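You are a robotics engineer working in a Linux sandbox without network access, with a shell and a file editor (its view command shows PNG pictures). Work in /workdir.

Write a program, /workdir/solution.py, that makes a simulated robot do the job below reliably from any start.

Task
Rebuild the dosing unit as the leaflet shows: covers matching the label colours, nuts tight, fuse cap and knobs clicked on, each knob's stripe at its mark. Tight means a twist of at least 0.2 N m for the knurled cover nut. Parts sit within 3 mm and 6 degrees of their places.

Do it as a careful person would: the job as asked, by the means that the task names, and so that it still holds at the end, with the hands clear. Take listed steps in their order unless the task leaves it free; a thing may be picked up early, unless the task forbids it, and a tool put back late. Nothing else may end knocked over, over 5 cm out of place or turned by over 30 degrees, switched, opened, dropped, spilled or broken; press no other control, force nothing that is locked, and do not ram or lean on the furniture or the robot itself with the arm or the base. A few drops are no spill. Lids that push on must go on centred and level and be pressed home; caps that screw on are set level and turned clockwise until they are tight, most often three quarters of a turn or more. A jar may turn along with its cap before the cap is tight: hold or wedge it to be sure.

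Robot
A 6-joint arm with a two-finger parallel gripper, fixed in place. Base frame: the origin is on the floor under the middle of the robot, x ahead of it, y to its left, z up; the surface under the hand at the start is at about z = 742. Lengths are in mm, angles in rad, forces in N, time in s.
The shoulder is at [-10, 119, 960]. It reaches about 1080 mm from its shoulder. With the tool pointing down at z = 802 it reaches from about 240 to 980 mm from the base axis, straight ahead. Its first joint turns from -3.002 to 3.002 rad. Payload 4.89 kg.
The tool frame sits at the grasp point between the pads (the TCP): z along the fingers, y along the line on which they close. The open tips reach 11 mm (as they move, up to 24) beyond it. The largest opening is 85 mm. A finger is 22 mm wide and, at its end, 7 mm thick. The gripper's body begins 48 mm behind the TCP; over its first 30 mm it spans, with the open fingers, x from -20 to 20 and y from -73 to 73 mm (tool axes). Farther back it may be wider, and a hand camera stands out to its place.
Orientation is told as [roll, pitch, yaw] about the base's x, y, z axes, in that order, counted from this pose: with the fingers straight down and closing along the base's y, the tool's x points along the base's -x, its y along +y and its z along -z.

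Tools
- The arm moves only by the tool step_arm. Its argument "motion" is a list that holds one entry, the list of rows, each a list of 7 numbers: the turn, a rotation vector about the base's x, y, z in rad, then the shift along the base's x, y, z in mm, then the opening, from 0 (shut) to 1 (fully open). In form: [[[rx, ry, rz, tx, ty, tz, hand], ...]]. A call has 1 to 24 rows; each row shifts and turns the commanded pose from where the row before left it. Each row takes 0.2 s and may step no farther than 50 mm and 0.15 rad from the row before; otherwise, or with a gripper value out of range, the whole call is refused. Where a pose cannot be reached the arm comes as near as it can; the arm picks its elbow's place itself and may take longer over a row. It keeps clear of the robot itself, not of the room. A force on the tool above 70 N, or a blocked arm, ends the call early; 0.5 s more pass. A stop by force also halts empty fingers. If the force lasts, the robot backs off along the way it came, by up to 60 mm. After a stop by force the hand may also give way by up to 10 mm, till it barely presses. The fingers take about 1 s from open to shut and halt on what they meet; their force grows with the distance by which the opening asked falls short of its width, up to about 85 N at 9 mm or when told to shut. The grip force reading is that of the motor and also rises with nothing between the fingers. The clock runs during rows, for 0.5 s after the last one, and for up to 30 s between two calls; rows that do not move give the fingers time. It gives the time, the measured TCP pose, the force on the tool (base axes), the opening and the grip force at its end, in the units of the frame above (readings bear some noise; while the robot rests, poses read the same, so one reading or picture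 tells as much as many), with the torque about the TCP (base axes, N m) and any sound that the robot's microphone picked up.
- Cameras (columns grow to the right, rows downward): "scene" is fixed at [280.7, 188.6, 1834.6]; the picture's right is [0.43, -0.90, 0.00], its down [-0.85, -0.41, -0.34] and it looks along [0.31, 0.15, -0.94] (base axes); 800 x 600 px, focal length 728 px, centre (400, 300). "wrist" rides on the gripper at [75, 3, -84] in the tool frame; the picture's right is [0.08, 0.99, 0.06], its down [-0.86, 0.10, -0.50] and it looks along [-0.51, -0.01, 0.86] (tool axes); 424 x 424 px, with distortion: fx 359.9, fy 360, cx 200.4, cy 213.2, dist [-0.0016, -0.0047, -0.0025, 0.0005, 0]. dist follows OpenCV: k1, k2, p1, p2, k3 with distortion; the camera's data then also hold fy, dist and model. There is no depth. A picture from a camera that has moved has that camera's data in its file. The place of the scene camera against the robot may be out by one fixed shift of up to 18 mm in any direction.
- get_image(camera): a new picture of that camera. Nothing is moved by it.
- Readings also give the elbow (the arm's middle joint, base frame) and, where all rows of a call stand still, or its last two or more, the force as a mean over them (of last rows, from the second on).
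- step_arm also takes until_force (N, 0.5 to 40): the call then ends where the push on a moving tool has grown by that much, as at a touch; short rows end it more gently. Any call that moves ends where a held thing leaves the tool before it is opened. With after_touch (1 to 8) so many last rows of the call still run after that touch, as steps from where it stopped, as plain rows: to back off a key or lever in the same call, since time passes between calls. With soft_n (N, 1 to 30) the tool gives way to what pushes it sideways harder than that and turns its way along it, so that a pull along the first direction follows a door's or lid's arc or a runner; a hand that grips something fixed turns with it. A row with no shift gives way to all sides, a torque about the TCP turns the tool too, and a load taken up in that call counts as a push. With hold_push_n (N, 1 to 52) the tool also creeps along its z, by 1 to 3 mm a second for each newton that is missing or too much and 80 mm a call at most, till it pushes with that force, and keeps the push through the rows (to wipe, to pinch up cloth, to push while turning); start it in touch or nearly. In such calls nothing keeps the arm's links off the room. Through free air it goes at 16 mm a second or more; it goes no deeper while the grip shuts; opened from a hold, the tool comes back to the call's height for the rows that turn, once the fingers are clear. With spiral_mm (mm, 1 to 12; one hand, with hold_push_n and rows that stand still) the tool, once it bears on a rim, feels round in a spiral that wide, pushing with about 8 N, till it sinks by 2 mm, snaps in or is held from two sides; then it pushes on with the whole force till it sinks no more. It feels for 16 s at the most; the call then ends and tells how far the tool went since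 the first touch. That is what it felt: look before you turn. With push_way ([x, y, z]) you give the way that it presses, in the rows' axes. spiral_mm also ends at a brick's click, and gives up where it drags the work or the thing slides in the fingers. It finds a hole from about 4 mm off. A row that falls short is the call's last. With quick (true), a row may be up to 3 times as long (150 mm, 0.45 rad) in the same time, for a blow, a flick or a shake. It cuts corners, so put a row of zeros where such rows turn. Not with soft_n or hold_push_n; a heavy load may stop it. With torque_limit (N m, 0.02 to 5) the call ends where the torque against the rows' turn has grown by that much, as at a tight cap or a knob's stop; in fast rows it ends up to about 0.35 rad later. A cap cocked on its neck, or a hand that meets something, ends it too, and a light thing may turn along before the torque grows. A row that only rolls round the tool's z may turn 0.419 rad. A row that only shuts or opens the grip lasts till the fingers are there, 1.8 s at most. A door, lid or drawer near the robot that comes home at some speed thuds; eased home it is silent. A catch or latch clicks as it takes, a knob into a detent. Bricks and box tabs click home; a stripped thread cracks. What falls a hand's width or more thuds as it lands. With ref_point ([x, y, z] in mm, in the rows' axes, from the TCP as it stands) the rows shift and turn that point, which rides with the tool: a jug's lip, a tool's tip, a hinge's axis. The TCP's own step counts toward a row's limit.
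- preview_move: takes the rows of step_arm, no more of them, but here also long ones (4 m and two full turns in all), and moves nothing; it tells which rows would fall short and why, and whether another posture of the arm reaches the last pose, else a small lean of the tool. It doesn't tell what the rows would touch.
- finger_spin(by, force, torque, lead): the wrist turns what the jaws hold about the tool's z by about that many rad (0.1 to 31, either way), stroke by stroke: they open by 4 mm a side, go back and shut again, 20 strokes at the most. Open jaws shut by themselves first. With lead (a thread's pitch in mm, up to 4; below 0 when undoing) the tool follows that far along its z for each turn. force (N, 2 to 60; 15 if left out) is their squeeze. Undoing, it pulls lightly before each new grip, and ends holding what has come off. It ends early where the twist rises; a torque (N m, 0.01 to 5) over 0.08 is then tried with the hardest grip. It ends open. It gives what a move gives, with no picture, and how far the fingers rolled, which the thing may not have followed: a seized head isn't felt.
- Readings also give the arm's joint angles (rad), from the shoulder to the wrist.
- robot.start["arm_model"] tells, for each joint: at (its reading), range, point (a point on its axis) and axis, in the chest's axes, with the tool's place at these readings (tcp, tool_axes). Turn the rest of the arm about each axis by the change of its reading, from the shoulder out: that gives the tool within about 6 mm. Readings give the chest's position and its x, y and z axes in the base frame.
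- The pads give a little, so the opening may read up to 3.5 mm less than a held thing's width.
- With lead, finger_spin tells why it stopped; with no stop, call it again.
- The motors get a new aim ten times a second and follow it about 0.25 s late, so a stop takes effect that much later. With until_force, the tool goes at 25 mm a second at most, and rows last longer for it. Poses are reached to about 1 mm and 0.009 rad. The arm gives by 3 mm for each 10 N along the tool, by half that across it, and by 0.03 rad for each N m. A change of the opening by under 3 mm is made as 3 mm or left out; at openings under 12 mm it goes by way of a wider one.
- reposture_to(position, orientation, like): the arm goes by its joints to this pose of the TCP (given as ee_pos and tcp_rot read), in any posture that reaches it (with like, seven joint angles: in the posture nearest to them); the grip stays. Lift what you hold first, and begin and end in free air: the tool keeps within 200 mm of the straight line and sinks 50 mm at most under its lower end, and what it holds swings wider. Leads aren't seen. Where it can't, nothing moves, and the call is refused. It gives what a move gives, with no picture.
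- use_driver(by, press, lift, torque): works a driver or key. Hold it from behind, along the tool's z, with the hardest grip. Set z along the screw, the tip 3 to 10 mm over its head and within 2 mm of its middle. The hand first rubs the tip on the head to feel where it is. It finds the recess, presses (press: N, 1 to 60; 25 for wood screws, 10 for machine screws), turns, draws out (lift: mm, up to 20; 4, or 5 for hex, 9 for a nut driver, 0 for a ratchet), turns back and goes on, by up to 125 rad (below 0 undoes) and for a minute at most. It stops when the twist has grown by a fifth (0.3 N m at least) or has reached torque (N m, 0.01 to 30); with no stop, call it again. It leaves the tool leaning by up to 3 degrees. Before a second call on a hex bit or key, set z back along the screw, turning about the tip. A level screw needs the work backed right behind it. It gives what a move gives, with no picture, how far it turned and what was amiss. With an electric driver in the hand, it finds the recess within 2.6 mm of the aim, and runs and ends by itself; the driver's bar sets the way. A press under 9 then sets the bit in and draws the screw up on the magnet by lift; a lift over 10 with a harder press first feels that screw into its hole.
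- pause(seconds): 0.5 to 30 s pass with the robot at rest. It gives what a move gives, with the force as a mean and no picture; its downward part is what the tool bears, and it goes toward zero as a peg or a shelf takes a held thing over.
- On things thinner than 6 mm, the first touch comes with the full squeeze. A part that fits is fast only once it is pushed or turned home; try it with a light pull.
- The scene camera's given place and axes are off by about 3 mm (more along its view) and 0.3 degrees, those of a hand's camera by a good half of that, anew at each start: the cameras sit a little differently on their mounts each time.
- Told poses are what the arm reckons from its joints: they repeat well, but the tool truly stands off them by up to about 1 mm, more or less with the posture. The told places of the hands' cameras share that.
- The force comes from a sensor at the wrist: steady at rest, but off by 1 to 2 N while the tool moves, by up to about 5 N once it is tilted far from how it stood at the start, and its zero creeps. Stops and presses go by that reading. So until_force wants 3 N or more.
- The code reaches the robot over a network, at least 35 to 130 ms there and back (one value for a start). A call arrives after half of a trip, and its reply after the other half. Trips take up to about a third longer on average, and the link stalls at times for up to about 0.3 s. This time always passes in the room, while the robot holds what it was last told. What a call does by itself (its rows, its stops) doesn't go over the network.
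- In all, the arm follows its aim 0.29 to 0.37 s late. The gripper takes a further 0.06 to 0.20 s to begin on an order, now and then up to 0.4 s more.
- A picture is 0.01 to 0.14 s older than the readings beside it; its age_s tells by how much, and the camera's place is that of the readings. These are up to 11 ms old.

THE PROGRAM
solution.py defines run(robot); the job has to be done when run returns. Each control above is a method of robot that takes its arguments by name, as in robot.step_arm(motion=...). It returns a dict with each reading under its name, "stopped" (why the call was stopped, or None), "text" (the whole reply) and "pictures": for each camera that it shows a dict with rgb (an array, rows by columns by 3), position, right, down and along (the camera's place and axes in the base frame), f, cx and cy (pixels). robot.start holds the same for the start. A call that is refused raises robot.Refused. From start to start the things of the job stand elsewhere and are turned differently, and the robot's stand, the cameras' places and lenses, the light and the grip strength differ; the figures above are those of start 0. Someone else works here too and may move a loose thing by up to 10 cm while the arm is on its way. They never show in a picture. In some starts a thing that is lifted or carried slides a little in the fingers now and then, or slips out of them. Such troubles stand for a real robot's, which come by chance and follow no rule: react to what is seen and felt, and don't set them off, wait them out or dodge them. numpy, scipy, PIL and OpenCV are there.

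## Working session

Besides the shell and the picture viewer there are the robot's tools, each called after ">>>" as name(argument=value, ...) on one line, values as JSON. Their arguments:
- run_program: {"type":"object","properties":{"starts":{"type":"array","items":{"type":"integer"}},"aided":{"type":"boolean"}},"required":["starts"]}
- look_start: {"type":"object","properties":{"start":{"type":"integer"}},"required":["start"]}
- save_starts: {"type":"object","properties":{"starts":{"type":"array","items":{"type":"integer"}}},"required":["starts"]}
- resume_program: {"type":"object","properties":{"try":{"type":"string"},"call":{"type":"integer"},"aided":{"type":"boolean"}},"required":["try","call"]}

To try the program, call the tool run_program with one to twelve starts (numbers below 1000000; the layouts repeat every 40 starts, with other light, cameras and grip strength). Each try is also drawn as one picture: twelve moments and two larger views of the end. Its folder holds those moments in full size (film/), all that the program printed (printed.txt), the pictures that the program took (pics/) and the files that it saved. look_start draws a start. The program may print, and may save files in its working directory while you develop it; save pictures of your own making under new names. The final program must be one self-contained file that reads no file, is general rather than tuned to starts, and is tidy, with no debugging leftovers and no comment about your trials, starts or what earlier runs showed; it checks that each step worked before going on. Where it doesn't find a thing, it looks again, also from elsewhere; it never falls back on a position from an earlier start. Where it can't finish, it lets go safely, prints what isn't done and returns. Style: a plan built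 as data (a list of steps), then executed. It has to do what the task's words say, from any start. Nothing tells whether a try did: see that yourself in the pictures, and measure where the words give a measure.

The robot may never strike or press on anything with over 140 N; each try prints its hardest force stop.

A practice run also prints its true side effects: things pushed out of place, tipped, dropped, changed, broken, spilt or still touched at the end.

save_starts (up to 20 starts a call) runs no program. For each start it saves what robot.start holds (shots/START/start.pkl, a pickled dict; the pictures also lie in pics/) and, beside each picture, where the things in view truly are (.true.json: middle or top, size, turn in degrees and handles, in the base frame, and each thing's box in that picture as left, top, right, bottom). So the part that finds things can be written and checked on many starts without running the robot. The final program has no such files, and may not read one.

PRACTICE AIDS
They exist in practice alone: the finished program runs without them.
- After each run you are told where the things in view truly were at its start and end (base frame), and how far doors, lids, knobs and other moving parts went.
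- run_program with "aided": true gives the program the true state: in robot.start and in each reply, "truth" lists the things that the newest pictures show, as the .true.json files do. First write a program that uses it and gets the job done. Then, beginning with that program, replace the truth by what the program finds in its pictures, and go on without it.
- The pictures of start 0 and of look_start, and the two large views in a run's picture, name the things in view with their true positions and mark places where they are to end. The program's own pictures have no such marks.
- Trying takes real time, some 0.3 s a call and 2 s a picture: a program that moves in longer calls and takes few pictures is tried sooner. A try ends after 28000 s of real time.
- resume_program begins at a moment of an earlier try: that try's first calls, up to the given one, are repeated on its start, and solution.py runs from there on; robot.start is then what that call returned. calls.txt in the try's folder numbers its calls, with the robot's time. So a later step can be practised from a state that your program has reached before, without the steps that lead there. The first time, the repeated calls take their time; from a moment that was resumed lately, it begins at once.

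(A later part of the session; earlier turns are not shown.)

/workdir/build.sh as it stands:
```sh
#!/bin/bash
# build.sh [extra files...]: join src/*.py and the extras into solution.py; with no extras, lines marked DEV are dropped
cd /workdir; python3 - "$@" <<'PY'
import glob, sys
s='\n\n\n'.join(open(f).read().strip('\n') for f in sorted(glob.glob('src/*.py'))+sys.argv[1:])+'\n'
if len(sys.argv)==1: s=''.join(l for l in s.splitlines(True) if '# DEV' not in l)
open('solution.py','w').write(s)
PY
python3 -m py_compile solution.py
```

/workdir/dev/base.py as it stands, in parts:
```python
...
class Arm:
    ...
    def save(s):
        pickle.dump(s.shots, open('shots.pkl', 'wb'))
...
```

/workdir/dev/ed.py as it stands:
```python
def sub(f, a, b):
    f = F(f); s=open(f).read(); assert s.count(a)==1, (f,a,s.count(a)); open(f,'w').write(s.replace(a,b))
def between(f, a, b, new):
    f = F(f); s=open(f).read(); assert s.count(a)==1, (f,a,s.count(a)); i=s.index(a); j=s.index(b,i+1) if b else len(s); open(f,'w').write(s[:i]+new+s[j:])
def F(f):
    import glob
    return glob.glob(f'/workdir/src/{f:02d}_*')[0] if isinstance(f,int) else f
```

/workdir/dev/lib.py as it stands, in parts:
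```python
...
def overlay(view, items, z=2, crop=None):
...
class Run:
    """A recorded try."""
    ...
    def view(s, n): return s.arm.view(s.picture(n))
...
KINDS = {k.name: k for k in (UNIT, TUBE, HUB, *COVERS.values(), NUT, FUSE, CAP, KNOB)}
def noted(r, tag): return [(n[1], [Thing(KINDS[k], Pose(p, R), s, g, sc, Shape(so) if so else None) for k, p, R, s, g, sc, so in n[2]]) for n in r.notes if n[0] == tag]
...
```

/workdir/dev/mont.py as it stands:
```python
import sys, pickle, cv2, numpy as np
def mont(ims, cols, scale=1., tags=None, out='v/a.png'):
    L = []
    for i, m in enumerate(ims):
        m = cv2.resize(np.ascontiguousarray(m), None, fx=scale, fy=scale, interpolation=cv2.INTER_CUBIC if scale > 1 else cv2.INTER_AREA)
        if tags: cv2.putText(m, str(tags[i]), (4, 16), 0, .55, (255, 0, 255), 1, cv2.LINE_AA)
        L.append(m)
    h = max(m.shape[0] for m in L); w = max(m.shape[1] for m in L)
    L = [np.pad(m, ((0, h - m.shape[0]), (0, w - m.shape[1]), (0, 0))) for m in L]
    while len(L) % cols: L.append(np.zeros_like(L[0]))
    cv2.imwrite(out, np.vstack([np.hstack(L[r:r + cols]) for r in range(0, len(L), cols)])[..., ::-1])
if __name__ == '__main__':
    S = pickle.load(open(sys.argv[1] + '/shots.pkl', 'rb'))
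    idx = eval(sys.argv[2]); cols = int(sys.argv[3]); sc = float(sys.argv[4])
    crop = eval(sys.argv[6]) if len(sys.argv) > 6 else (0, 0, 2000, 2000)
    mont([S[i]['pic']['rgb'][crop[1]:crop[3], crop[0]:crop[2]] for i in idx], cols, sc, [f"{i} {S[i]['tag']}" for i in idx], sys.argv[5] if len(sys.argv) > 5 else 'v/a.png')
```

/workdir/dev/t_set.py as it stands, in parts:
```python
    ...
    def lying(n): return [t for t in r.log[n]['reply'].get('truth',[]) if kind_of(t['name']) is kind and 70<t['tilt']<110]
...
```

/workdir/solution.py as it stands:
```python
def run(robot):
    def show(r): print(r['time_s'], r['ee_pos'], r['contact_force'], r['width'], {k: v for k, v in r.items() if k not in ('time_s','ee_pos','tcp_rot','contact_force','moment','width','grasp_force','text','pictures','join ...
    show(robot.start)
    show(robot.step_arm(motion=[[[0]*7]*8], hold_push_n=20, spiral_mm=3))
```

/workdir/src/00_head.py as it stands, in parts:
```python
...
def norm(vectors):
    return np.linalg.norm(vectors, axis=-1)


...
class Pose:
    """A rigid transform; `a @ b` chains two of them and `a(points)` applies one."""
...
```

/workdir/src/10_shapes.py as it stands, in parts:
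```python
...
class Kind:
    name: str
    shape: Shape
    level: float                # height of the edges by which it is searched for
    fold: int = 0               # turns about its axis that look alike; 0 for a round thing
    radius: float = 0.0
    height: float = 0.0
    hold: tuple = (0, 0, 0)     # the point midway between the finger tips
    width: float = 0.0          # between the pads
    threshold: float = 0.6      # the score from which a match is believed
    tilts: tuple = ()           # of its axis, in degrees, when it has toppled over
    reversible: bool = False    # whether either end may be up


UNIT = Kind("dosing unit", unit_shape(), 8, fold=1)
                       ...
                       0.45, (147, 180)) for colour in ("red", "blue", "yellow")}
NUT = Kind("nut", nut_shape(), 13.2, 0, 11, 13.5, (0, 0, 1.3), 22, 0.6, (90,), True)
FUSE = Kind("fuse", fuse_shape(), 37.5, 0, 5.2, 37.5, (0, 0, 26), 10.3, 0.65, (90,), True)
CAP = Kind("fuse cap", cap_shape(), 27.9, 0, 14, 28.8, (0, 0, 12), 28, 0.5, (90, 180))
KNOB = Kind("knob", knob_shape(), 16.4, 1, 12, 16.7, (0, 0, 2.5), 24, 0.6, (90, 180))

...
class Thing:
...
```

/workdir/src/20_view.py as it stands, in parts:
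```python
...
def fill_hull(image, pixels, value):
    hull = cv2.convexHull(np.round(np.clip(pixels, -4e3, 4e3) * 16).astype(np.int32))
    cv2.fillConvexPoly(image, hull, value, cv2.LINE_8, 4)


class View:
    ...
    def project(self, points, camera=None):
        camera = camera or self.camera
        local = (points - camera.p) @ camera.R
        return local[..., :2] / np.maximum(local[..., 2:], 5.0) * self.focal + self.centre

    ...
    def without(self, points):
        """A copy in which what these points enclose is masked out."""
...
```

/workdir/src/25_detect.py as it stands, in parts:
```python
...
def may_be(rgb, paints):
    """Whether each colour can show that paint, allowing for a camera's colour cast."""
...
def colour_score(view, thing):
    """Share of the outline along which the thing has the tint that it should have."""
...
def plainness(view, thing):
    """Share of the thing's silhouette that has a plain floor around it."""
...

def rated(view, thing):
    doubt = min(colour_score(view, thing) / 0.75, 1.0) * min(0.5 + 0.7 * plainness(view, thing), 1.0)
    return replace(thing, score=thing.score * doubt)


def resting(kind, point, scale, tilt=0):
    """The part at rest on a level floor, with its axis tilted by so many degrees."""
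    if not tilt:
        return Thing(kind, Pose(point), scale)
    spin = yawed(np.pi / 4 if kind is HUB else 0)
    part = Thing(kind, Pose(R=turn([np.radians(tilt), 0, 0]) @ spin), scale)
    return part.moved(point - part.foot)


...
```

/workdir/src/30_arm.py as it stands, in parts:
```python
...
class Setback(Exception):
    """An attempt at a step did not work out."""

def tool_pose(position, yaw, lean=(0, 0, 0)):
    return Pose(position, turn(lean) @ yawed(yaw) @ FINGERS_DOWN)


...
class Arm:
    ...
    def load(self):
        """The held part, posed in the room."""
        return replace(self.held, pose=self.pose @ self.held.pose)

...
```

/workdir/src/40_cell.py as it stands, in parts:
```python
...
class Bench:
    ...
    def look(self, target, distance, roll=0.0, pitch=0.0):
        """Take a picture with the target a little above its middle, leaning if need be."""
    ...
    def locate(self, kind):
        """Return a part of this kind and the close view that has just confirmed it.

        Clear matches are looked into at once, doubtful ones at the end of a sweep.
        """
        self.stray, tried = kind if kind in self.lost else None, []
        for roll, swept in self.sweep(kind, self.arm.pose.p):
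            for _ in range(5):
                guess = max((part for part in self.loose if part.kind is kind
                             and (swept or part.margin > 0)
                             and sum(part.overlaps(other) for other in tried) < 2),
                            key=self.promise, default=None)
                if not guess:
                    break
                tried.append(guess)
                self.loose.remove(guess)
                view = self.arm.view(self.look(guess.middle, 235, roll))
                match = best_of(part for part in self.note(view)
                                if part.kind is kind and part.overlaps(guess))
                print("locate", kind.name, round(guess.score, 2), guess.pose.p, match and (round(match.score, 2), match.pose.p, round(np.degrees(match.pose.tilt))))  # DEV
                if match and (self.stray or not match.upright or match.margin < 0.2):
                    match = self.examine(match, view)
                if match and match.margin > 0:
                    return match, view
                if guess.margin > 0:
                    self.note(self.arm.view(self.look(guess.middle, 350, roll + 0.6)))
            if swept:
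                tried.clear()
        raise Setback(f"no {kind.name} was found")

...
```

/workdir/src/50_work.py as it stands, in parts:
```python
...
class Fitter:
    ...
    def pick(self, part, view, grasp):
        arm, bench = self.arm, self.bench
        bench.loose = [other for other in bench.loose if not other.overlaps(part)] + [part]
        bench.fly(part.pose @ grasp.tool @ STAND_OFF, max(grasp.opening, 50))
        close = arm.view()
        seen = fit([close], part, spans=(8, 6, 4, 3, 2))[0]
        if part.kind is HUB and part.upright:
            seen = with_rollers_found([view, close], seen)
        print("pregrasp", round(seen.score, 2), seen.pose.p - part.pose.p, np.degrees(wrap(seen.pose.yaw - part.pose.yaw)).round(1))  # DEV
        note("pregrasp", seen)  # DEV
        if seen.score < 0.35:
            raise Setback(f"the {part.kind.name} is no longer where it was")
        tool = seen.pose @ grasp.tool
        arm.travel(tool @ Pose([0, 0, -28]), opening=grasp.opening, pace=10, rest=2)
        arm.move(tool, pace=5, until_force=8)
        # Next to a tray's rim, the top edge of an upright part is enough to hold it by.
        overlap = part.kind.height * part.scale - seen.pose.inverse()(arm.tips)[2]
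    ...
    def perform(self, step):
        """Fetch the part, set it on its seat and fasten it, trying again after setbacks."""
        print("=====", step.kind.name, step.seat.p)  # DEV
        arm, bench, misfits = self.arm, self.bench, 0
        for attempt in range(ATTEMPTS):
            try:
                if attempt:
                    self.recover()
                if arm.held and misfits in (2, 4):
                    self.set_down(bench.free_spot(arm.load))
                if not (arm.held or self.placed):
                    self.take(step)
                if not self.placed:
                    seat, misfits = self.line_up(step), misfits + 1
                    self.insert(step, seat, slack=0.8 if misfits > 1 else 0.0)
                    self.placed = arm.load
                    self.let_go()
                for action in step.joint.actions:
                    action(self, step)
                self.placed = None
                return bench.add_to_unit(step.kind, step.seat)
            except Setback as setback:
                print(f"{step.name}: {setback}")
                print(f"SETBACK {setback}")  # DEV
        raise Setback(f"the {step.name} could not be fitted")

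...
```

```bash
cd /workdir && cat dev/t_feat.py; echo ------; cat dev/t_set.py; echo ------; cat dev/lib.py; echo -----; cat dev/odd.py; ls; ls -d */ | head; ls tries 2>/dev/null | tail -20
```

```text
from lib import *
R=pickle.load(open('v/lying.pkl','rb')); runs={}; last=None; F=[]
for d,n,kn,p,Rm,g,sc,lab in R:
    r=runs.get(d) or runs.setdefault(d,Run('runs/'+d))
    if last!=(d,n): v=r.view(n).without(r.unit.at(UNIT_BULK)); last=(d,n)
    t=Thing(KINDS[kn],Pose(p,Rm),r.scale,g,sc)
    o=trace(v,replace(t,ground='unknown')); pl=v.project(t.at(o.points(t.shape)))
    off,st=find_edges(v,o,pl,2); hit=np.clip(st/4-.5,0,1)*np.exp(-.5*(off/.8)**2)
    ax=unit_vector(np.diff(v.project(t.at([[0,0,0],[0,0,10]])),axis=0)[0]); side=abs(o.normals@ax)<.5
    m=np.zeros(v.free.shape,np.uint8); fill_hull(m,v.project(t.corners),1)
    dist=cv2.distanceTransform(1-m,cv2.DIST_L2,3); ring=(dist>5)&(dist<8); ins=cv2.erode(m,np.ones((3,3)))>0
    A,B=v.rgb[ins][::3],v.rgb[ring][::2]
    dd=norm(A[:,None]-B[None]).min(1)
    sh=max(fit([v],t.moved(k*t.kind.radius*np.cross(UP,t.pose.R[:,2]) if kn!='fuse' else 2*k*5*t.pose.R[:,2]),freedom(),(2,))[0].score for k in (-1.5,1.5))
    F.append((['nut','fuse','knob','fuse cap'].index(kn),lab,sc,rated(v,t).score,plainness(v,t),hit[side].mean() if side.any() else 0,np.mean(dd),np.mean(dd>10),np.mean(v.slope[ring]>9),sh,np.mean(v.slope[ins]),in_view(v,t),np.mean(np.minimum(dd,20))))
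F=np.array(F); np.save('v/feat.npy',F)
names='score rated plain side novel novel10 ringedges shifted inslope inview novel20'.split()
for k in range(4):
    P,N=F[(F[:,0]==k)&(F[:,1]==1)],F[(F[:,0]==k)&(F[:,1]==0)&(F[:,3]>.42)]
    print('kind',k,len(P),len(N))
    if len(P) and len(N):
      for i,nm in enumerate(names,2):
        if k<2 or nm in('rated','novel20'): print('  ',nm.ljust(10),np.percentile(P[:,i],[3,10,50,90]),np.percentile(N[:,i],[10,50,90,97,100]))
------
from lib import *
from multiprocessing import Pool
cv2.setNumThreads(1)
def work(a):
    d,kn=a; kind=KINDS[kn]; r=Run('runs/'+d); out=[]; rng=np.random.default_rng(0)
    pics=[n for n in r.pics if r.log[n]['who'][-1]=='look' and n>30]
    def lying(n): return [t for t in r.log[n]['reply'].get('truth',[]) if kind_of(t['name']) is kind and 70<t['tilt']<110]
    def sees(n):
        cam=camera_pose(r.log[n]['reply']['pictures']['wrist'])
        return any(abs(q[0]/q[2])<.5 and -.55<q[1]/q[2]<.25 for q in [cam.inverse()(t['centre']) for t in lying(n)])
    pos=[n for n in pics if sees(n)]
    sel=list(rng.permutation(pos)[:24])+list(rng.permutation(pics[len(pics)//3:])[:14])
    for n in sel:
        v=r.view(n).without(r.unit.at(UNIT_BULK))
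        for m in matches(v,kind,90,r.table,r.scale):
            p=fit([v],m)[0]
            if p.score<.65: p=best_of([p,fit([v],m,ON_FLOOR,WIDE)[0]])
            dist=min([norm(p.middle-t['centre']) for t in r.log[n]['reply'].get('truth',[]) if kind_of(t['name']) is kind],default=99)
            ly=min([norm(p.middle-t['centre']) for t in lying(n)],default=99)
            lab=1 if ly<4 else 0 if dist>25 else -1
            if lab>=0 and rated(v,p).score>(0.2 if lab else 0.36): out.append((d,int(n),kn,p.pose.p,p.pose.R,p.ground,p.score,lab))
    return out
jobs=[(d,'nut') for d in '018_start1016 020_start1018 020_start1019 020_start1020 020_start1021 022_start1027 022_start1029 022_start1030'.split()]
jobs+=[(d,'fuse') for d in '018_start1037 018_start1009 020_start1018 020_start1019 022_start1030'.split()]+[(d,k) for d in ('020_start1019','022_start1027') for k in ('knob','fuse cap')]
with Pool() as P: R=sum(P.map(work,jobs,1),[])
pickle.dump(R,open('v/lying.pkl','wb')); print(len(R),sum(x[-1] for x in R))
------
import glob, pickle, sys, json
for f in sorted(glob.glob('/workdir/src/*.py')): exec(compile(open(f).read(), f, 'exec'))
sys.path.insert(0, '/workdir/dev')
from mont import mont
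np.set_printoptions(precision=2, suppress=True, linewidth=170, legacy='1.25')
def shot_view(s, fix=Pose()):
    if 'dist' not in s['pic']: return View(s['pic'], camera_pose(s['pic']))
    tool = Pose(s['ee'], Rotation.from_euler('xyz', s['rot']).as_matrix() @ FINGERS_DOWN)
    return View(s['pic'], camera_pose(s['pic']) @ fix, tool, s['width'])
def overlay(view, items, z=2, crop=None):
    im = cv2.resize(np.clip(view.rgb, 0, 255).astype(np.uint8), None, fx=z, fy=z, interpolation=cv2.INTER_CUBIC)
    fr = cv2.resize(view.free, None, fx=z, fy=z, interpolation=cv2.INTER_NEAREST)
    im[cv2.morphologyEx(fr, cv2.MORPH_GRADIENT, np.ones((2, 2), np.uint8)) > 0] = (0, 255, 255)
    for t in items:
        o = trace(view, t)
        for p in (view.project(t.at(o.points(t.shape))) + .5) * z - .5:
            cv2.circle(im, tuple(np.round(p * 16).astype(int)), 12, (255, 0, 255), -1, cv2.LINE_AA, 4)
    if crop:
        c = (view.project(items[0].at(items[0].shape.points.mean(0))) * z).astype(int); r = int(crop * z)
        im = np.pad(im, ((r, r), (r, r), (0, 0))); c = np.clip(c, 0, view.free.shape[0] * z)
        im = im[int(c[1]):int(c[1]) + 2 * r, int(c[0]):int(c[0]) + 2 * r]
    return im
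def fit_dims(views, make, dims, poses, scale, free_pose, cam=False, ground='unknown', spans=(6, 4, 3, 2, 2, 1.5, 1.5), fixed=()):
    """poses: list of (pose, [view idx])"""
    from scipy.optimize import least_squares
    keys = [k for k in dims if k not in fixed]; x = np.r_[[dims[k] for k in keys], np.zeros(6 + 6 * len(poses))]; x0 = x.copy(); n = len(keys)
    sig = np.r_[np.full(n, 3.), np.array([3, 3, 3, .005, .005, .005]) * (1 if cam else 1e-4), np.concatenate([np.maximum(f, 1e-6) for f in free_pose])]
    def unpack(x): return make(**{**dims, **dict(zip(keys, x[:n]))}), Pose().nudged(x[n:n + 6]), [p.nudged(x[n + 6 + 6 * i:n + 12 + 6 * i]) for i, (p, _) in enumerate(poses)]
    base = [v.camera for v in views]
    for span in spans:
        sh, fix, ps = unpack(x); D = []
        for i, (_, idx) in enumerate(poses):
            for j in idx:
                v = views[j]; v.camera = base[j] @ fix
                o = trace(v, Thing(UNIT, ps[i], scale, ground, shape=sh)); pl = v.project(ps[i](o.points(sh) * scale))
                off, st = find_edges(v, o, pl, span)
                D.append((i, j, o, pl + o.normals * off[:, None], np.sqrt(np.clip(st / 15, 0, 1) * o.lengths / 4)))
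        def res(y):
            x = x0 + y * sig; sh, fix, ps = unpack(x)
            return np.concatenate([w * ((views[j].project(ps[i](o.points(sh) * scale), base[j] @ fix) - t) * o.normals).sum(1) for i, j, o, t, w in D] + [y * .5])
        r = least_squares(res, (x - x0) / sig, loss='cauchy', f_scale=span / 4, diff_step=None, max_nfev=8); x = x0 + r.x * sig
    sh, fix, ps = unpack(x)
    for v, b in zip(views, base): v.camera = b @ fix
    print('rms', np.sqrt(np.mean(r.fun ** 2)), {k: round(float(v), 2) for k, v in zip(keys, x)}, 'fix', x[n:n + 6] * [1, 1, 1, 1e3, 1e3, 1e3], [(p.p, np.degrees(p.yaw).round(2)) for p in ps])
    return sh, fix, ps
class Run:
    """A recorded try."""
    def __init__(s, d):
        s.dir = d; D = pickle.load(open(d + '/log.pkl', 'rb')); s.log, s.notes = D['log'], D['notes']
        s.start = s.reply(0); s.arm = Arm(s); s.pics = []; w = 85
        for e in s.log:
            w = e['reply'].get('width', w)
            if e['n'] and 'wrist' in e['reply']['pictures']: s.pics.append(e['n']); e['width'] = w
        for n in s.notes:
            if n[0] == 'calib':
                s.arm.mount = Pose(n[1], n[2]); s.unit = Thing(UNIT, Pose(n[3], n[4]), n[5], 'deck'); s.scale = n[5]; s.table = n[3][2] - 60 * n[5]
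        s.truth = s.start.get('truth')
    def reply(s, n):
        r = dict(s.log[n]['reply']); out = {}
        for c, p in r['pictures'].items():
            k = sum(c in e['reply']['pictures'] for e in s.log[:n]); f = sorted(glob.glob(f'{s.dir}/pics/*_{c}.png'), key=lambda f: int(f.split('/')[-1].split('_')[0]))[k]
            assert norm(np.array(json.load(open(f[:-3] + 'json'))['position']) - p['position']) < .2, (n, f)
            out[c] = dict(p, rgb=cv2.imread(f)[..., ::-1])
        r['pictures'] = out
        return r
    def picture(s, n): return dict(s.reply(n)['pictures']['wrist'], width=s.log[n].get('width', 85))
    def view(s, n): return s.arm.view(s.picture(n))
    def by(s, who): return [n for n in s.pics if who in s.log[n]['who']]
NAMES = {'cream squeeze tube': TUBE, 'orange roller hub': HUB, 'red pump cover': COVERS['red'], 'blue pump cover': COVERS['blue'], 'yellow pump cover': COVERS['yellow'], 'ceramic fuse': FUSE, 'knurled cover nut': NUT, 'black speed knob': KNOB}
def kind_of(name): return NAMES.get(name) or (CAP if 'fuse cap' in name else None)
def all_truth(r, upto=10**9):
    T = []
    for e in r.log[:upto]:
        for t in e['reply'].get('truth') or []:
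            if kind_of(t['name']) and not any(norm(np.subtract(t['centre'], u['centre'])) < 5 for u in T): T.append(t)
    return T
KINDS = {k.name: k for k in (UNIT, TUBE, HUB, *COVERS.values(), NUT, FUSE, CAP, KNOB)}
def noted(r, tag): return [(n[1], [Thing(KINDS[k], Pose(p, R), s, g, sc, Shape(so) if so else None) for k, p, R, s, g, sc, so in n[2]]) for n in r.notes if n[0] == tag]
NOTES = []
def note(*a): pass
def fitter_of(r):
    f=Fitter(r); f.arm.mount=r.arm.mount; b=f.bench; b.unit=r.unit; b.table=b.cells[...,2]=r.table; return f
-----
import sys,re,glob
# odd.py prefix : only the steps with something unusual
for d in sorted(glob.glob('runs/'+sys.argv[1]+'*')):
    S=[['','',0,False]]
    for l in open(d+'/printed.txt'):
        l=l.rstrip(); v=[float(x) for x in re.findall(r'-?\d+\.\d*(?:e[-+]\d+)?',l)]; s=S[-1]
        m=re.match(r'  #(\d+)',l)
        if m: n=m[1]
        if m and re.search('leant|hardest|crack|blocked|passed its|left the tool|out of reach',l): s[1]+=f' !#{n} '+l[l.index('{',60) if '{' in l[60:] else 0:][:90]; s[3]=True
        if l.startswith('====='): S.append([l.split('[')[0].split()[-1]+f'{len(S)}#{n}','',0,False])
        elif l.startswith('touch'): s[2]+=1; s[1]+=f' T{v[2]:.1f}' if s[2]<9 else '.'; s[3]|=s[2]>5
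        elif l.startswith('top at'): s[1]+=f' ^{v[0]:.1f}'+('s' if 'snap' in l else '')
        elif l.startswith('pressed'): s[1]+=f' P{l.split()[1]}'+('s' if 'snap' in l else ''); s[3]|=int(l.split()[1])>52
        elif l.startswith('check'): s[1]+=f' <{v[-1]:.0f}deg'; s[3]|=abs(v[-1])>2.4
        elif l.startswith('examined') and (l.split()[-1]!='0' or v[0]<.5): s[1]+=f' ex{l.split()[-1]}({v[0]})'; s[3]=True
        elif 'DROP' in l and l.startswith('SETBACK'): s[1]+=' drop'+l.split()[-1][:-1]
        elif l.startswith('LOST') and 'drop' in s[1]: pass
        elif l.startswith('spun'): s[1]+=' @'
        elif l.startswith('set down'): s[1]+=' restood'
        elif l.startswith('held') and (abs(v[3])>.5 or v[0]<.45): s[1]+=f' slid{v[3]:.1f}({v[0]})'; s[3]=True
        elif l.startswith(('SETBACK','LOST','FAILED','Trace')): s[1]+=f' [#{n} {l[:60]}]' if l[:60] not in s[1] else '+'; s[3]=True; s[2]=0
        elif l.startswith('ALL'): d+=' OK'
    print(d[5:],*['\n   '+s[0]+s[1][:420] for s in S if s[3]])
__pycache__
build.sh
dev
old
pics
runs
shots
solution.py
src
start0
v
__pycache__/
dev/
old/
pics/
runs/
shots/
src/
start0/
v/
```

```bash
cd /workdir && cat > dev/t_comb.py <<'E'
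import numpy as np
np.set_printoptions(precision=2, suppress=True, linewidth=170)
F=np.load('v/feat.npy')
names='kind lab score rated plain side novel novel10 ringedges shifted inslope inview novel20'.split()
c={n:F[:,i] for i,n in enumerate(names)}
pl=np.minimum(.5+.7*c['plain'],1)
base=c['rated']/pl
for nm,s in dict(old=c['rated'],
   nov8=c['rated']*np.clip(c['novel20']/8,0,1),
   nov_half=c['rated']*np.clip(.4+.6*c['novel20']/10,0,1),
   nov_up=c['rated']*np.clip(.4+.6*c['novel20']/10,0,1.15),
   noplain=base*np.clip(.4+.6*c['novel20']/10,0,1.0),
   ring=base*np.clip(.4+.6*c['novel20']/10,0,1.15)*np.clip(1.1-c['ringedges'],.5,1)).items():
  print(nm)
  for k in range(3):
    P,N=s[(c['kind']==k)&(c['lab']==1)],s[(c['kind']==k)&(c['lab']==0)]
    print('  ',k,len(P),len(N),[(t,round((P>t).mean(),2),int((N>t).sum())) for t in (.35,.40,.44,.48,.55,.65)])
E
python3 dev/t_comb.py | sed 's/np.float64//g'
```

```text
old
   0 135 3004 [(0.35, (0.99), 3004), (0.4, (0.93), 2467), (0.44, (0.83), 1882), (0.48, (0.76), 1323), (0.55, (0.61), 597), (0.65, (0.41), 124)]
   1 49 309 [(0.35, (1.0), 309), (0.4, (1.0), 245), (0.44, (1.0), 193), (0.48, (1.0), 157), (0.55, (1.0), 92), (0.65, (1.0), 35)]
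   2 111 421 [(0.35, (0.75), 421), (0.4, (0.59), 297), (0.44, (0.42), 185), (0.48, (0.32), 131), (0.55, (0.23), 63), (0.65, (0.1), 19)]
nov8
   0 135 3004 [(0.35, (0.98), 609), (0.4, (0.92), 466), (0.44, (0.8), 341), (0.48, (0.73), 213), (0.55, (0.57), 77), (0.65, (0.39), 9)]
   1 49 309 [(0.35, (1.0), 29), (0.4, (1.0), 25), (0.44, (1.0), 19), (0.48, (1.0), 14), (0.55, (1.0), 4), (0.65, (1.0), 1)]
   2 111 421 [(0.35, (0.75), 131), (0.4, (0.59), 96), (0.44, (0.42), 65), (0.48, (0.32), 48), (0.55, (0.23), 26), (0.65, (0.1), 11)]
nov_half
   0 135 3004 [(0.35, (0.99), 761), (0.4, (0.93), 503), (0.44, (0.79), 346), (0.48, (0.71), 198), (0.55, (0.56), 55), (0.65, (0.38), 8)]
   1 49 309 [(0.35, (1.0), 52), (0.4, (1.0), 31), (0.44, (1.0), 20), (0.48, (1.0), 13), (0.55, (1.0), 5), (0.65, (1.0), 0)]
   2 111 421 [(0.35, (0.73), 134), (0.4, (0.59), 91), (0.44, (0.42), 64), (0.48, (0.32), 46), (0.55, (0.23), 25), (0.65, (0.1), 11)]
nov_up
   0 135 3004 [(0.35, (0.99), 761), (0.4, (0.99), 540), (0.44, (0.92), 420), (0.48, (0.84), 304), (0.55, (0.68), 134), (0.65, (0.53), 34)]
   1 49 309 [(0.35, (1.0), 52), (0.4, (1.0), 31), (0.44, (1.0), 21), (0.48, (1.0), 15), (0.55, (1.0), 5), (0.65, (1.0), 1)]
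   2 111 421 [(0.35, (0.83), 134), (0.4, (0.73), 116), (0.44, (0.63), 94), (0.48, (0.5), 72), (0.55, (0.33), 43), (0.65, (0.2), 23)]
noplain
   0 135 3004 [(0.35, (0.99), 853), (0.4, (0.93), 604), (0.44, (0.79), 453), (0.48, (0.71), 301), (0.55, (0.57), 117), (0.65, (0.38), 36)]
   1 49 309 [(0.35, (1.0), 64), (0.4, (1.0), 40), (0.44, (1.0), 28), (0.48, (1.0), 19), (0.55, (1.0), 8), (0.65, (1.0), 1)]
   2 111 421 [(0.35, (0.73), 151), (0.4, (0.59), 114), (0.44, (0.42), 90), (0.48, (0.32), 68), (0.55, (0.23), 33), (0.65, (0.1), 14)]
ring
   0 135 3004 [(0.35, (0.99), 535), (0.4, (0.97), 383), (0.44, (0.9), 299), (0.48, (0.82), 219), (0.55, (0.68), 99), (0.65, (0.52), 24)]
   1 49 309 [(0.35, (1.0), 32), (0.4, (1.0), 23), (0.44, (1.0), 9), (0.48, (1.0), 4), (0.55, (1.0), 2), (0.65, (1.0), 1)]
   2 111 421 [(0.35, (0.82), 115), (0.4, (0.72), 104), (0.44, (0.63), 81), (0.48, (0.5), 59), (0.55, (0.33), 40), (0.65, (0.2), 15)]
```

```bash
cd /workdir && cat dev/mont.py && cat > dev/t_show.py <<'E'
from lib import *
R=pickle.load(open('v/lying.pkl','rb')); F=np.load('v/feat.npy')
names='kind lab score rated plain side novel novel10 ringedges shifted inslope inview novel20'.split()
c={n:F[:,i] for i,n in enumerate(names)}
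pl=np.minimum(.5+.7*c['plain'],1); base=c['rated']/pl
s=c['rated']*np.clip(.4+.6*c['novel20']/10,0,1.15)
idx=np.flatnonzero((c['kind']==0)&(c['lab']==0)&(s>.5)); rng=np.random.default_rng(0); idx=np.sort(rng.permutation(idx)[:54]); runs={}; ims=[]
for i in idx:
    d,n,kn,p,Rm,g,sc,lab=R[i]; r=runs.get(d) or runs.setdefault(d,Run('runs/'+d)); v=r.view(n)
    t=Thing(KINDS[kn],Pose(p,Rm),r.scale,g,sc); im=np.ascontiguousarray(overlay(v,[t],2,36)); cv2.putText(im,f'{s[i]:.2f}',(2,12),0,.4,(255,255,0)); ims.append(im)
cv2.imwrite('v/false2.png',np.vstack([np.hstack(ims[i:i+9]) for i in range(0,54,9)])[...,::-1])
E
python3 dev/t_show.py
```

```text
import sys, pickle, cv2, numpy as np
def mont(ims, cols, scale=1., tags=None, out='v/a.png'):
    L = []
    for i, m in enumerate(ims):
        m = cv2.resize(np.ascontiguousarray(m), None, fx=scale, fy=scale, interpolation=cv2.INTER_CUBIC if scale > 1 else cv2.INTER_AREA)
        if tags: cv2.putText(m, str(tags[i]), (4, 16), 0, .55, (255, 0, 255), 1, cv2.LINE_AA)
        L.append(m)
    h = max(m.shape[0] for m in L); w = max(m.shape[1] for m in L)
    L = [np.pad(m, ((0, h - m.shape[0]), (0, w - m.shape[1]), (0, 0))) for m in L]
    while len(L) % cols: L.append(np.zeros_like(L[0]))
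    cv2.imwrite(out, np.vstack([np.hstack(L[r:r + cols]) for r in range(0, len(L), cols)])[..., ::-1])
if __name__ == '__main__':
    S = pickle.load(open(sys.argv[1] + '/shots.pkl', 'rb'))
    idx = eval(sys.argv[2]); cols = int(sys.argv[3]); sc = float(sys.argv[4])
    crop = eval(sys.argv[6]) if len(sys.argv) > 6 else (0, 0, 2000, 2000)
    mont([S[i]['pic']['rgb'][crop[1]:crop[3], crop[0]:crop[2]] for i in idx], cols, sc, [f"{i} {S[i]['tag']}" for i in idx], sys.argv[5] if len(sys.argv) > 5 else 'v/a.png')
```

View /workdir/v/false2.png

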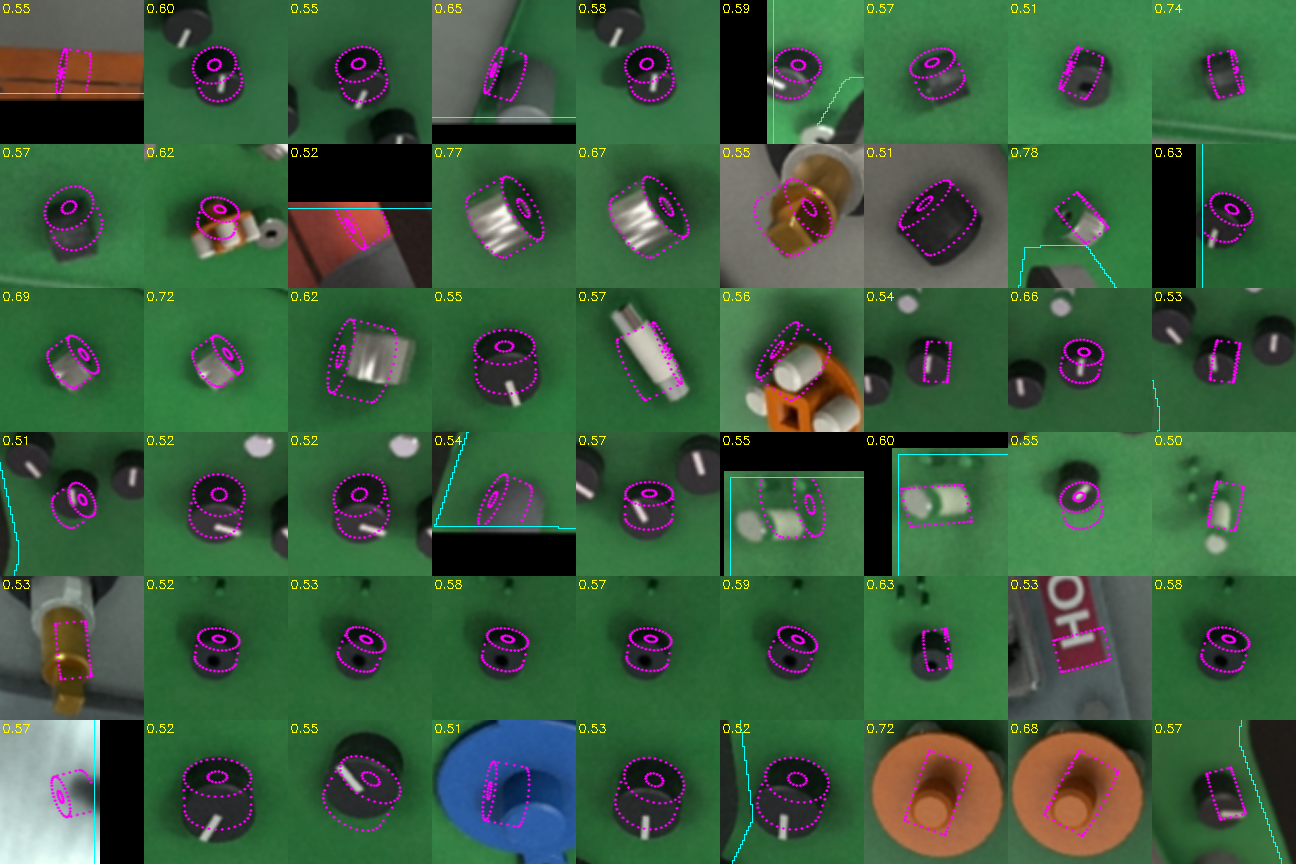

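```bash
cd /workdir && cat > dev/t_feat2.py <<'E'
from lib import *
R=pickle.load(open('v/lying.pkl','rb')); F=np.load('v/feat.npy'); runs={}; last=None
names='kind lab score rated plain side novel novel10 ringedges shifted inslope inview novel20'.split()
c={n:F[:,i] for i,n in enumerate(names)}
s=c['rated']*np.clip(.4+.6*c['novel20']/10,0,1.15); G=np.zeros((len(R),4))
for i,(d,n,kn,p,Rm,g,sc,lab) in enumerate(R):
    if s[i]<.35: continue
    r=runs.get(d) or runs.setdefault(d,Run('runs/'+d))
    if last!=(d,n): v=r.view(n).without(r.unit.at(UNIT_BULK)); last=(d,n)
    t=Thing(KINDS[kn],Pose(p,Rm),r.scale,g,sc)
    m=np.zeros(v.free.shape,np.uint8); fill_hull(m,v.project(t.corners),1); A=v.rgb[cv2.erode(m,np.ones((3,3)))>0]
    neutral=may_be(A,[PAINT_NAMES.index('white')])
    G[i]=np.mean(neutral),np.mean(neutral&(A.min(1)>80)),np.percentile(A.min(1)*neutral,75),np.percentile(A.min(1)*neutral,85)
np.save('v/feat2.npy',G)
for k in (0,1,2):
  P,N=G[(c['kind']==k)&(c['lab']==1)&(s>.4)],G[(c['kind']==k)&(c['lab']==0)&(s>.45)]
  print(k,len(P),len(N))
  for j in range(4): print('  ',j,np.percentile(P[:,j],[0,3,10,50,90,100]),np.percentile(N[:,j],[10,50,70,80,90]))
E
python3 dev/t_feat2.py
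```

```text
0 133 390
   0 [0.46 0.51 0.57 0.74 1.   1.  ] [0.08 0.66 0.75 0.83 0.97]
   1 [0.05 0.1  0.29 0.49 0.78 0.89] [0.   0.09 0.32 0.46 0.61]
   2 [ 69.34  72.65  86.68 106.31 133.11 167.72] [  0.    52.05  88.75 114.99 141.6 ]
   3 [ 75.    75.77 101.09 128.3  173.79 220.14] [  0.    60.77 104.86 135.35 166.65]
1 49 20
   0 [0.83 0.85 0.87 0.91 0.97 1.  ] [0.36 0.71 0.98 0.99 1.  ]
   1 [0.67 0.74 0.75 0.86 0.92 0.96] [0.01 0.18 0.35 0.74 0.93]
   2 [148.26 152.37 156.15 178.26 199.06 236.4 ] [ 48.65  67.5   90.12 114.92 138.92]
   3 [155.86 159.73 164.36 185.21 209.82 243.72] [ 54.05  93.29 106.23 126.64 140.64]
2 81 86
   0 [0.65 0.65 0.69 0.75 0.87 0.93] [0.65 0.91 1.   1.   1.  ]
   1 [0.   0.   0.   0.01 0.08 0.11] [0.   0.05 0.09 0.56 0.95]
   2 [41.09 43.17 44.7  48.97 53.54 59.4 ] [ 39.06  47.85  68.78 109.65 123.83]
   3 [48.21 50.62 54.73 59.83 68.88 73.51] [ 40.01  52.01  71.35 120.77 139.73]
```

```bash
cd /workdir && cat > dev/t_light.py <<'E'
from lib import *
out={}
for d in sorted(glob.glob('runs/01[89]*')+glob.glob('runs/02[02]*')):
    try: r=Run(d)
    except Exception as e: continue
    row={}
    for n,(t,) in noted(r,'pregrasp'):
        if t.kind in (KNOB,NUT,CAP,FUSE) and t.score>.6 and len(row.get((t.kind.name,t.upright),[]))<2:
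            k=max(m for m in r.pics if m<n); v=r.view(k)
            m=np.zeros(v.free.shape,np.uint8); fill_hull(m,v.project(t.corners),1); A=v.rgb[cv2.erode(m,np.ones((3,3)))>0]
            if len(A)<20: continue
            row.setdefault((t.kind.name,t.upright),[]).append(np.percentile(A.min(1)*may_be(A,[PAINT_NAMES.index('white')]),75))
    for k,x in row.items(): out.setdefault(k,[]).extend(x)
for k,x in out.items(): print(k,len(x),np.percentile(x,[0,5,25,50,75,95,100]))
E
python3 dev/t_light.py
```

```text
('nut', True) 56 [ 76.69  86.47  97.82 101.8  110.92 133.81 192.72]
('fuse', True) 27 [ 72.99  76.17  91.72 101.35 116.65 122.08 139.81]
('fuse cap', True) 24 [ 77.15  78.8   89.61 102.9  116.48 124.47 125.18]
('knob', True) 46 [34.85 35.26 38.01 42.26 48.76 60.06 71.38]
('fuse', False) 2 [169.04 169.6  171.84 174.64 177.43 179.67 180.23]
('knob', False) 7 [33.37 33.86 42.12 51.78 62.54 69.76 71.57]
('fuse cap', False) 2 [ 93.78  95.12 100.48 107.18 113.88 119.24 120.58]
('nut', False) 5 [ 88.72  92.14 105.83 107.98 110.47 111.44 111.68]
```

```bash
cd /workdir && cp -r src old/src5 && cd dev && cat > /tmp/e.py <<'E'
from ed import *
sub(10,'''    reversible: bool = False    # whether either end may be up
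''','''    reversible: bool = False    # whether either end may be up
    greys: tuple = (0, 255)     # how light its lighter grey parts look when it has toppled over
''')
sub(10,"22, 0.6, (90,), True)","22, 0.6, (90,), True, (75, 255))")
sub(10,"10.3, 0.65, (90,), True)","10.3, 0.65, (90,), True,\n            (120, 255))")
sub(10,"28, 0.5, (90, 180))","28, 0.5, (90, 180),\n           greys=(70, 255))")
sub(10,"24, 0.6, (90, 180))","24, 0.6, (90, 180), greys=(0, 72))")
between(25,"def rated(view","def resting(",'''def patch_score(view, thing):
    """How far the patch that the thing covers is unlike all around it, and as light as it should be."""
    covered = np.zeros_like(view.free)
    fill_hull(covered, view.project(thing.corners), 1)
    ring = abs(cv2.distanceTransform(1 - covered, cv2.DIST_L2, 3) - 6.5) < 1.5
    inside, around = view.rgb[cv2.erode(covered, None) > 0], view.rgb[ring][::2]
    if not (len(inside) and len(around)):
        return 0.0
    inside = inside[::len(inside) // 300 + 1]
    contrast = np.minimum(norm(inside[:, None] - around).min(1), 20).mean()
    grey = np.percentile(inside.min(1) * may_be(inside, [PAINT_NAMES.index("grey")]), 75)
    return min(0.4 + 0.06 * contrast, 1.1) * max(1 - abs(grey - np.clip(grey, *thing.kind.greys)) / 40, 0.5)


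def rated(view, thing):
    trust = min(colour_score(view, thing) / 0.75, 1.0) * min(0.5 + 0.7 * plainness(view, thing), 1.0)
    if not thing.upright:
        trust *= patch_score(view, thing)
    return replace(thing, score=thing.score * trust)


''')
sub(30,'''def tool_pose(''','''class Impasse(Exception):
    """The job cannot be finished."""


def tool_pose(''')
sub(40,'raise Setback(f"no {kind.name} was found")','raise Impasse(f"no {kind.name} was found")')
sub(40,'''                tried.append(guess)
                self.loose.remove(guess)
                view = self.arm.view(self.look(guess.middle, 235, roll))
''','''                side = 2.2 if any(map(guess.overlaps, tried)) else roll
                tried.append(guess)
                self.loose.remove(guess)
                view = self.arm.view(self.look(guess.middle, 235, side))
''')
sub(50,'raise Setback(f"the {step.name} could not be fitted")','raise Impasse(f"the {step.name} could not be fitted")')
sub(60,'''    except Setback as setback:
        print(f"Stopped, as {setback}.")''','''    except (Setback, Impasse) as setback:
        print(f"Stopped, as {setback}.")''')
E
python3 -c "exec(open('/tmp/e.py').read())" && cd .. && ./build.sh dev/wrap.py && cat dev/slides.py && grep -h -B3 "left the tool" runs/0[12]*/printed.txt | grep -c "left the tool"; grep -H "left the tool" runs/0[12]*/printed.txt | cut -c1-230 | head -30
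```

```text
from lib import *
import collections
S=collections.defaultdict(list); N=collections.Counter()
for d in sorted(glob.glob('runs/*')):
    if not any(d[5:].startswith(p) for p in sys.argv[1:]): continue
    try: log=pickle.load(open(d+'/log.pkl','rb'))['log']
    except Exception: continue
    cur=None; lift=0; ev=[]
    for e in log[1:]:
        R=e['reply']
        if 'ee_pos' in R: last=R
        if not R.get('truth'): continue
        T=Pose(last['ee_pos'],Rotation.from_euler('xyz',last['tcp_rot']).as_matrix()@FINGERS_DOWN)
        t=min([t for t in R['truth'] if kind_of(t['name'])] or [None],key=lambda t:norm(T([0,0,20])-t['centre']) if t else 0)
        if not t: continue
        q=T.inverse()(t['centre'])
        if e['who']==['pick','grip']: cur=(t['name'],q); lift+=1
        elif cur and e['call']=='get_image' and 'line_up' in e['who']:
            k=cur[0].split()[-1]
            if t['name']==cur[0] and last['width']>4:
                N[k]+=1; dz=q-cur[1]
                if norm(dz)>2.2: S[k].append(round(dz[2],1)); ev.append(f'{k}{lift}:{dz[2]:.0f}@{last["time_s"]:.0f}')
            cur=None
        elif 'held thing left' in str(R.get('stopped')): ev.append(f'DROP{lift}@{last["time_s"]:.0f}'); cur=None
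        elif 'set_down' in e['who']: cur=None
    if ev: print(d[-4:],*ev,end=' | ')
print()
for k in N: print(k,N[k],len(S[k]),S[k])
24
runs/018_start1009/printed.txt:  #216 line_up/fly 9  t455.2 [561.9, 119.7, 895.2] [-0.009, -0.003, -0.187] F[-0.1, -0.5, -0.2] Mz-0.03 w0.0/49.0 {'stopped in row 6': 'the held thing left the tool; the commanded pose is now the mea
runs/018_start1009/printed.txt:rear nut of the left pump: the arm was stopped (stopped in row 6: the held thing left the tool; the commanded pose is now the measured one)
runs/018_start1009/printed.txt:SETBACK the arm was stopped (stopped in row 6: the held thing left the tool; the commanded pose is now the measured one)
runs/018_start1011/printed.txt:  #219 set_down/fly 14  t429.7 [527.7, 780.5, 897.9] [0.0, -0.356, 0.911] F[-0.4, -0.5, 0.1] Mz0.01 w0.0/24.4 {'heard': 'thud', 'stopped in row 6': 'the held thing left the tool; the commanded pose i
runs/018_start1011/printed.txt:yellow cover of the right pump: the arm was stopped (stopped in row 6: the held thing left the tool; the commanded pose is now the measured one)
runs/018_start1011/printed.txt:SETBACK the arm was stopped (stopped in row 6: the held thing left the tool; the commanded pose is now the measured one)
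runs/018_start1015/printed.txt:  #366 line_up/fly 9  t746.2 [502.8, 46.6, 882.5] [0.0, -0.002, -0.22] F[1.0, -0.7, 0.3] Mz-0.01 w0.0/54.1 {'stopped in row 5': 'the held thing left the tool; the commanded pose is now the measured o
runs/018_start1015/printed.txt:front nut of the right pump: the arm was stopped (stopped in row 5: the held thing left the tool; the commanded pose is now the measured one)
runs/018_start1015/printed.txt:SETBACK the arm was stopped (stopped in row 5: the held thing left the tool; the commanded pose is now the measured one)
runs/018_start1016/printed.txt:  #270 line_up/fly 13  t542.0 [511.9, 575.5, 889.0] [0.007, -0.004, 0.103] F[-1.0, 1.1, 1.3] Mz-0.01 w0.0/57.4 {'heard': 'thud', 'stopped in row 7': 'the held thing left the tool; the commanded pose 
runs/018_start1016/printed.txt:front nut of the middle pump: the arm was stopped (stopped in row 7: the held thing left the tool; the commanded pose is now the measured one)
runs/018_start1016/printed.txt:SETBACK the arm was stopped (stopped in row 7: the held thing left the tool; the commanded pose is now the measured one)
runs/022_start1029/printed.txt:  #56 set_down/fly 11  t112.4 [463.9, 754.8, 898.7] [0.004, -0.56, 0.796] F[-0.4, 1.7, 0.7] Mz-0.1 w12.1/0.8 {'stopped in row 7': 'the held thing left the tool; the commanded pose is now the measured
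runs/022_start1029/printed.txt:tube of the middle pump: the arm was stopped (stopped in row 7: the held thing left the tool; the commanded pose is now the measured one)
runs/022_start1029/printed.txt:SETBACK the arm was stopped (stopped in row 7: the held thing left the tool; the commanded pose is now the measured one)
runs/022_start1029/printed.txt:  #369 line_up/fly 10  t1000.6 [496.0, 196.3, 895.1] [-0.003, 0.005, 0.3] F[-0.2, -0.2, 1.7] Mz-0.01 w0.0/35.4 {'heard': 'thud', 'stopped in row 6': 'the held thing left the tool; the commanded pose 
runs/022_start1029/printed.txt:front nut of the middle pump: the arm was stopped (stopped in row 6: the held thing left the tool; the commanded pose is now the measured one)
runs/022_start1029/printed.txt:SETBACK the arm was stopped (stopped in row 6: the held thing left the tool; the commanded pose is now the measured one)
runs/022_start1030/printed.txt:  #318 line_up/fly 10  t631.7 [571.1, 313.0, 886.5] [-0.001, 0.002, -0.227] F[-0.7, -0.4, -0.1] Mz-0.01 w0.0/24.5 {'heard': 'thud', 'stopped in row 6': 'the held thing left the tool; the commanded po
runs/022_start1030/printed.txt:rear nut of the right pump: the arm was stopped (stopped in row 6: the held thing left the tool; the commanded pose is now the measured one)
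runs/022_start1030/printed.txt:SETBACK the arm was stopped (stopped in row 6: the held thing left the tool; the commanded pose is now the measured one)
runs/022_start1035/printed.txt:  #273 line_up/fly 11  t536.9 [659.7, 257.3, 877.0] [-0.007, 0.003, -0.365] F[-0.4, -0.1, 0.3] Mz-0.01 w0.0/25.1 {'heard': 'thud', 'stopped in row 7': 'the held thing left the tool; the commanded pos
runs/022_start1035/printed.txt:front nut of the middle pump: the arm was stopped (stopped in row 7: the held thing left the tool; the commanded pose is now the measured one)
runs/022_start1035/printed.txt:SETBACK the arm was stopped (stopped in row 7: the held thing left the tool; the commanded pose is now the measured one)
```

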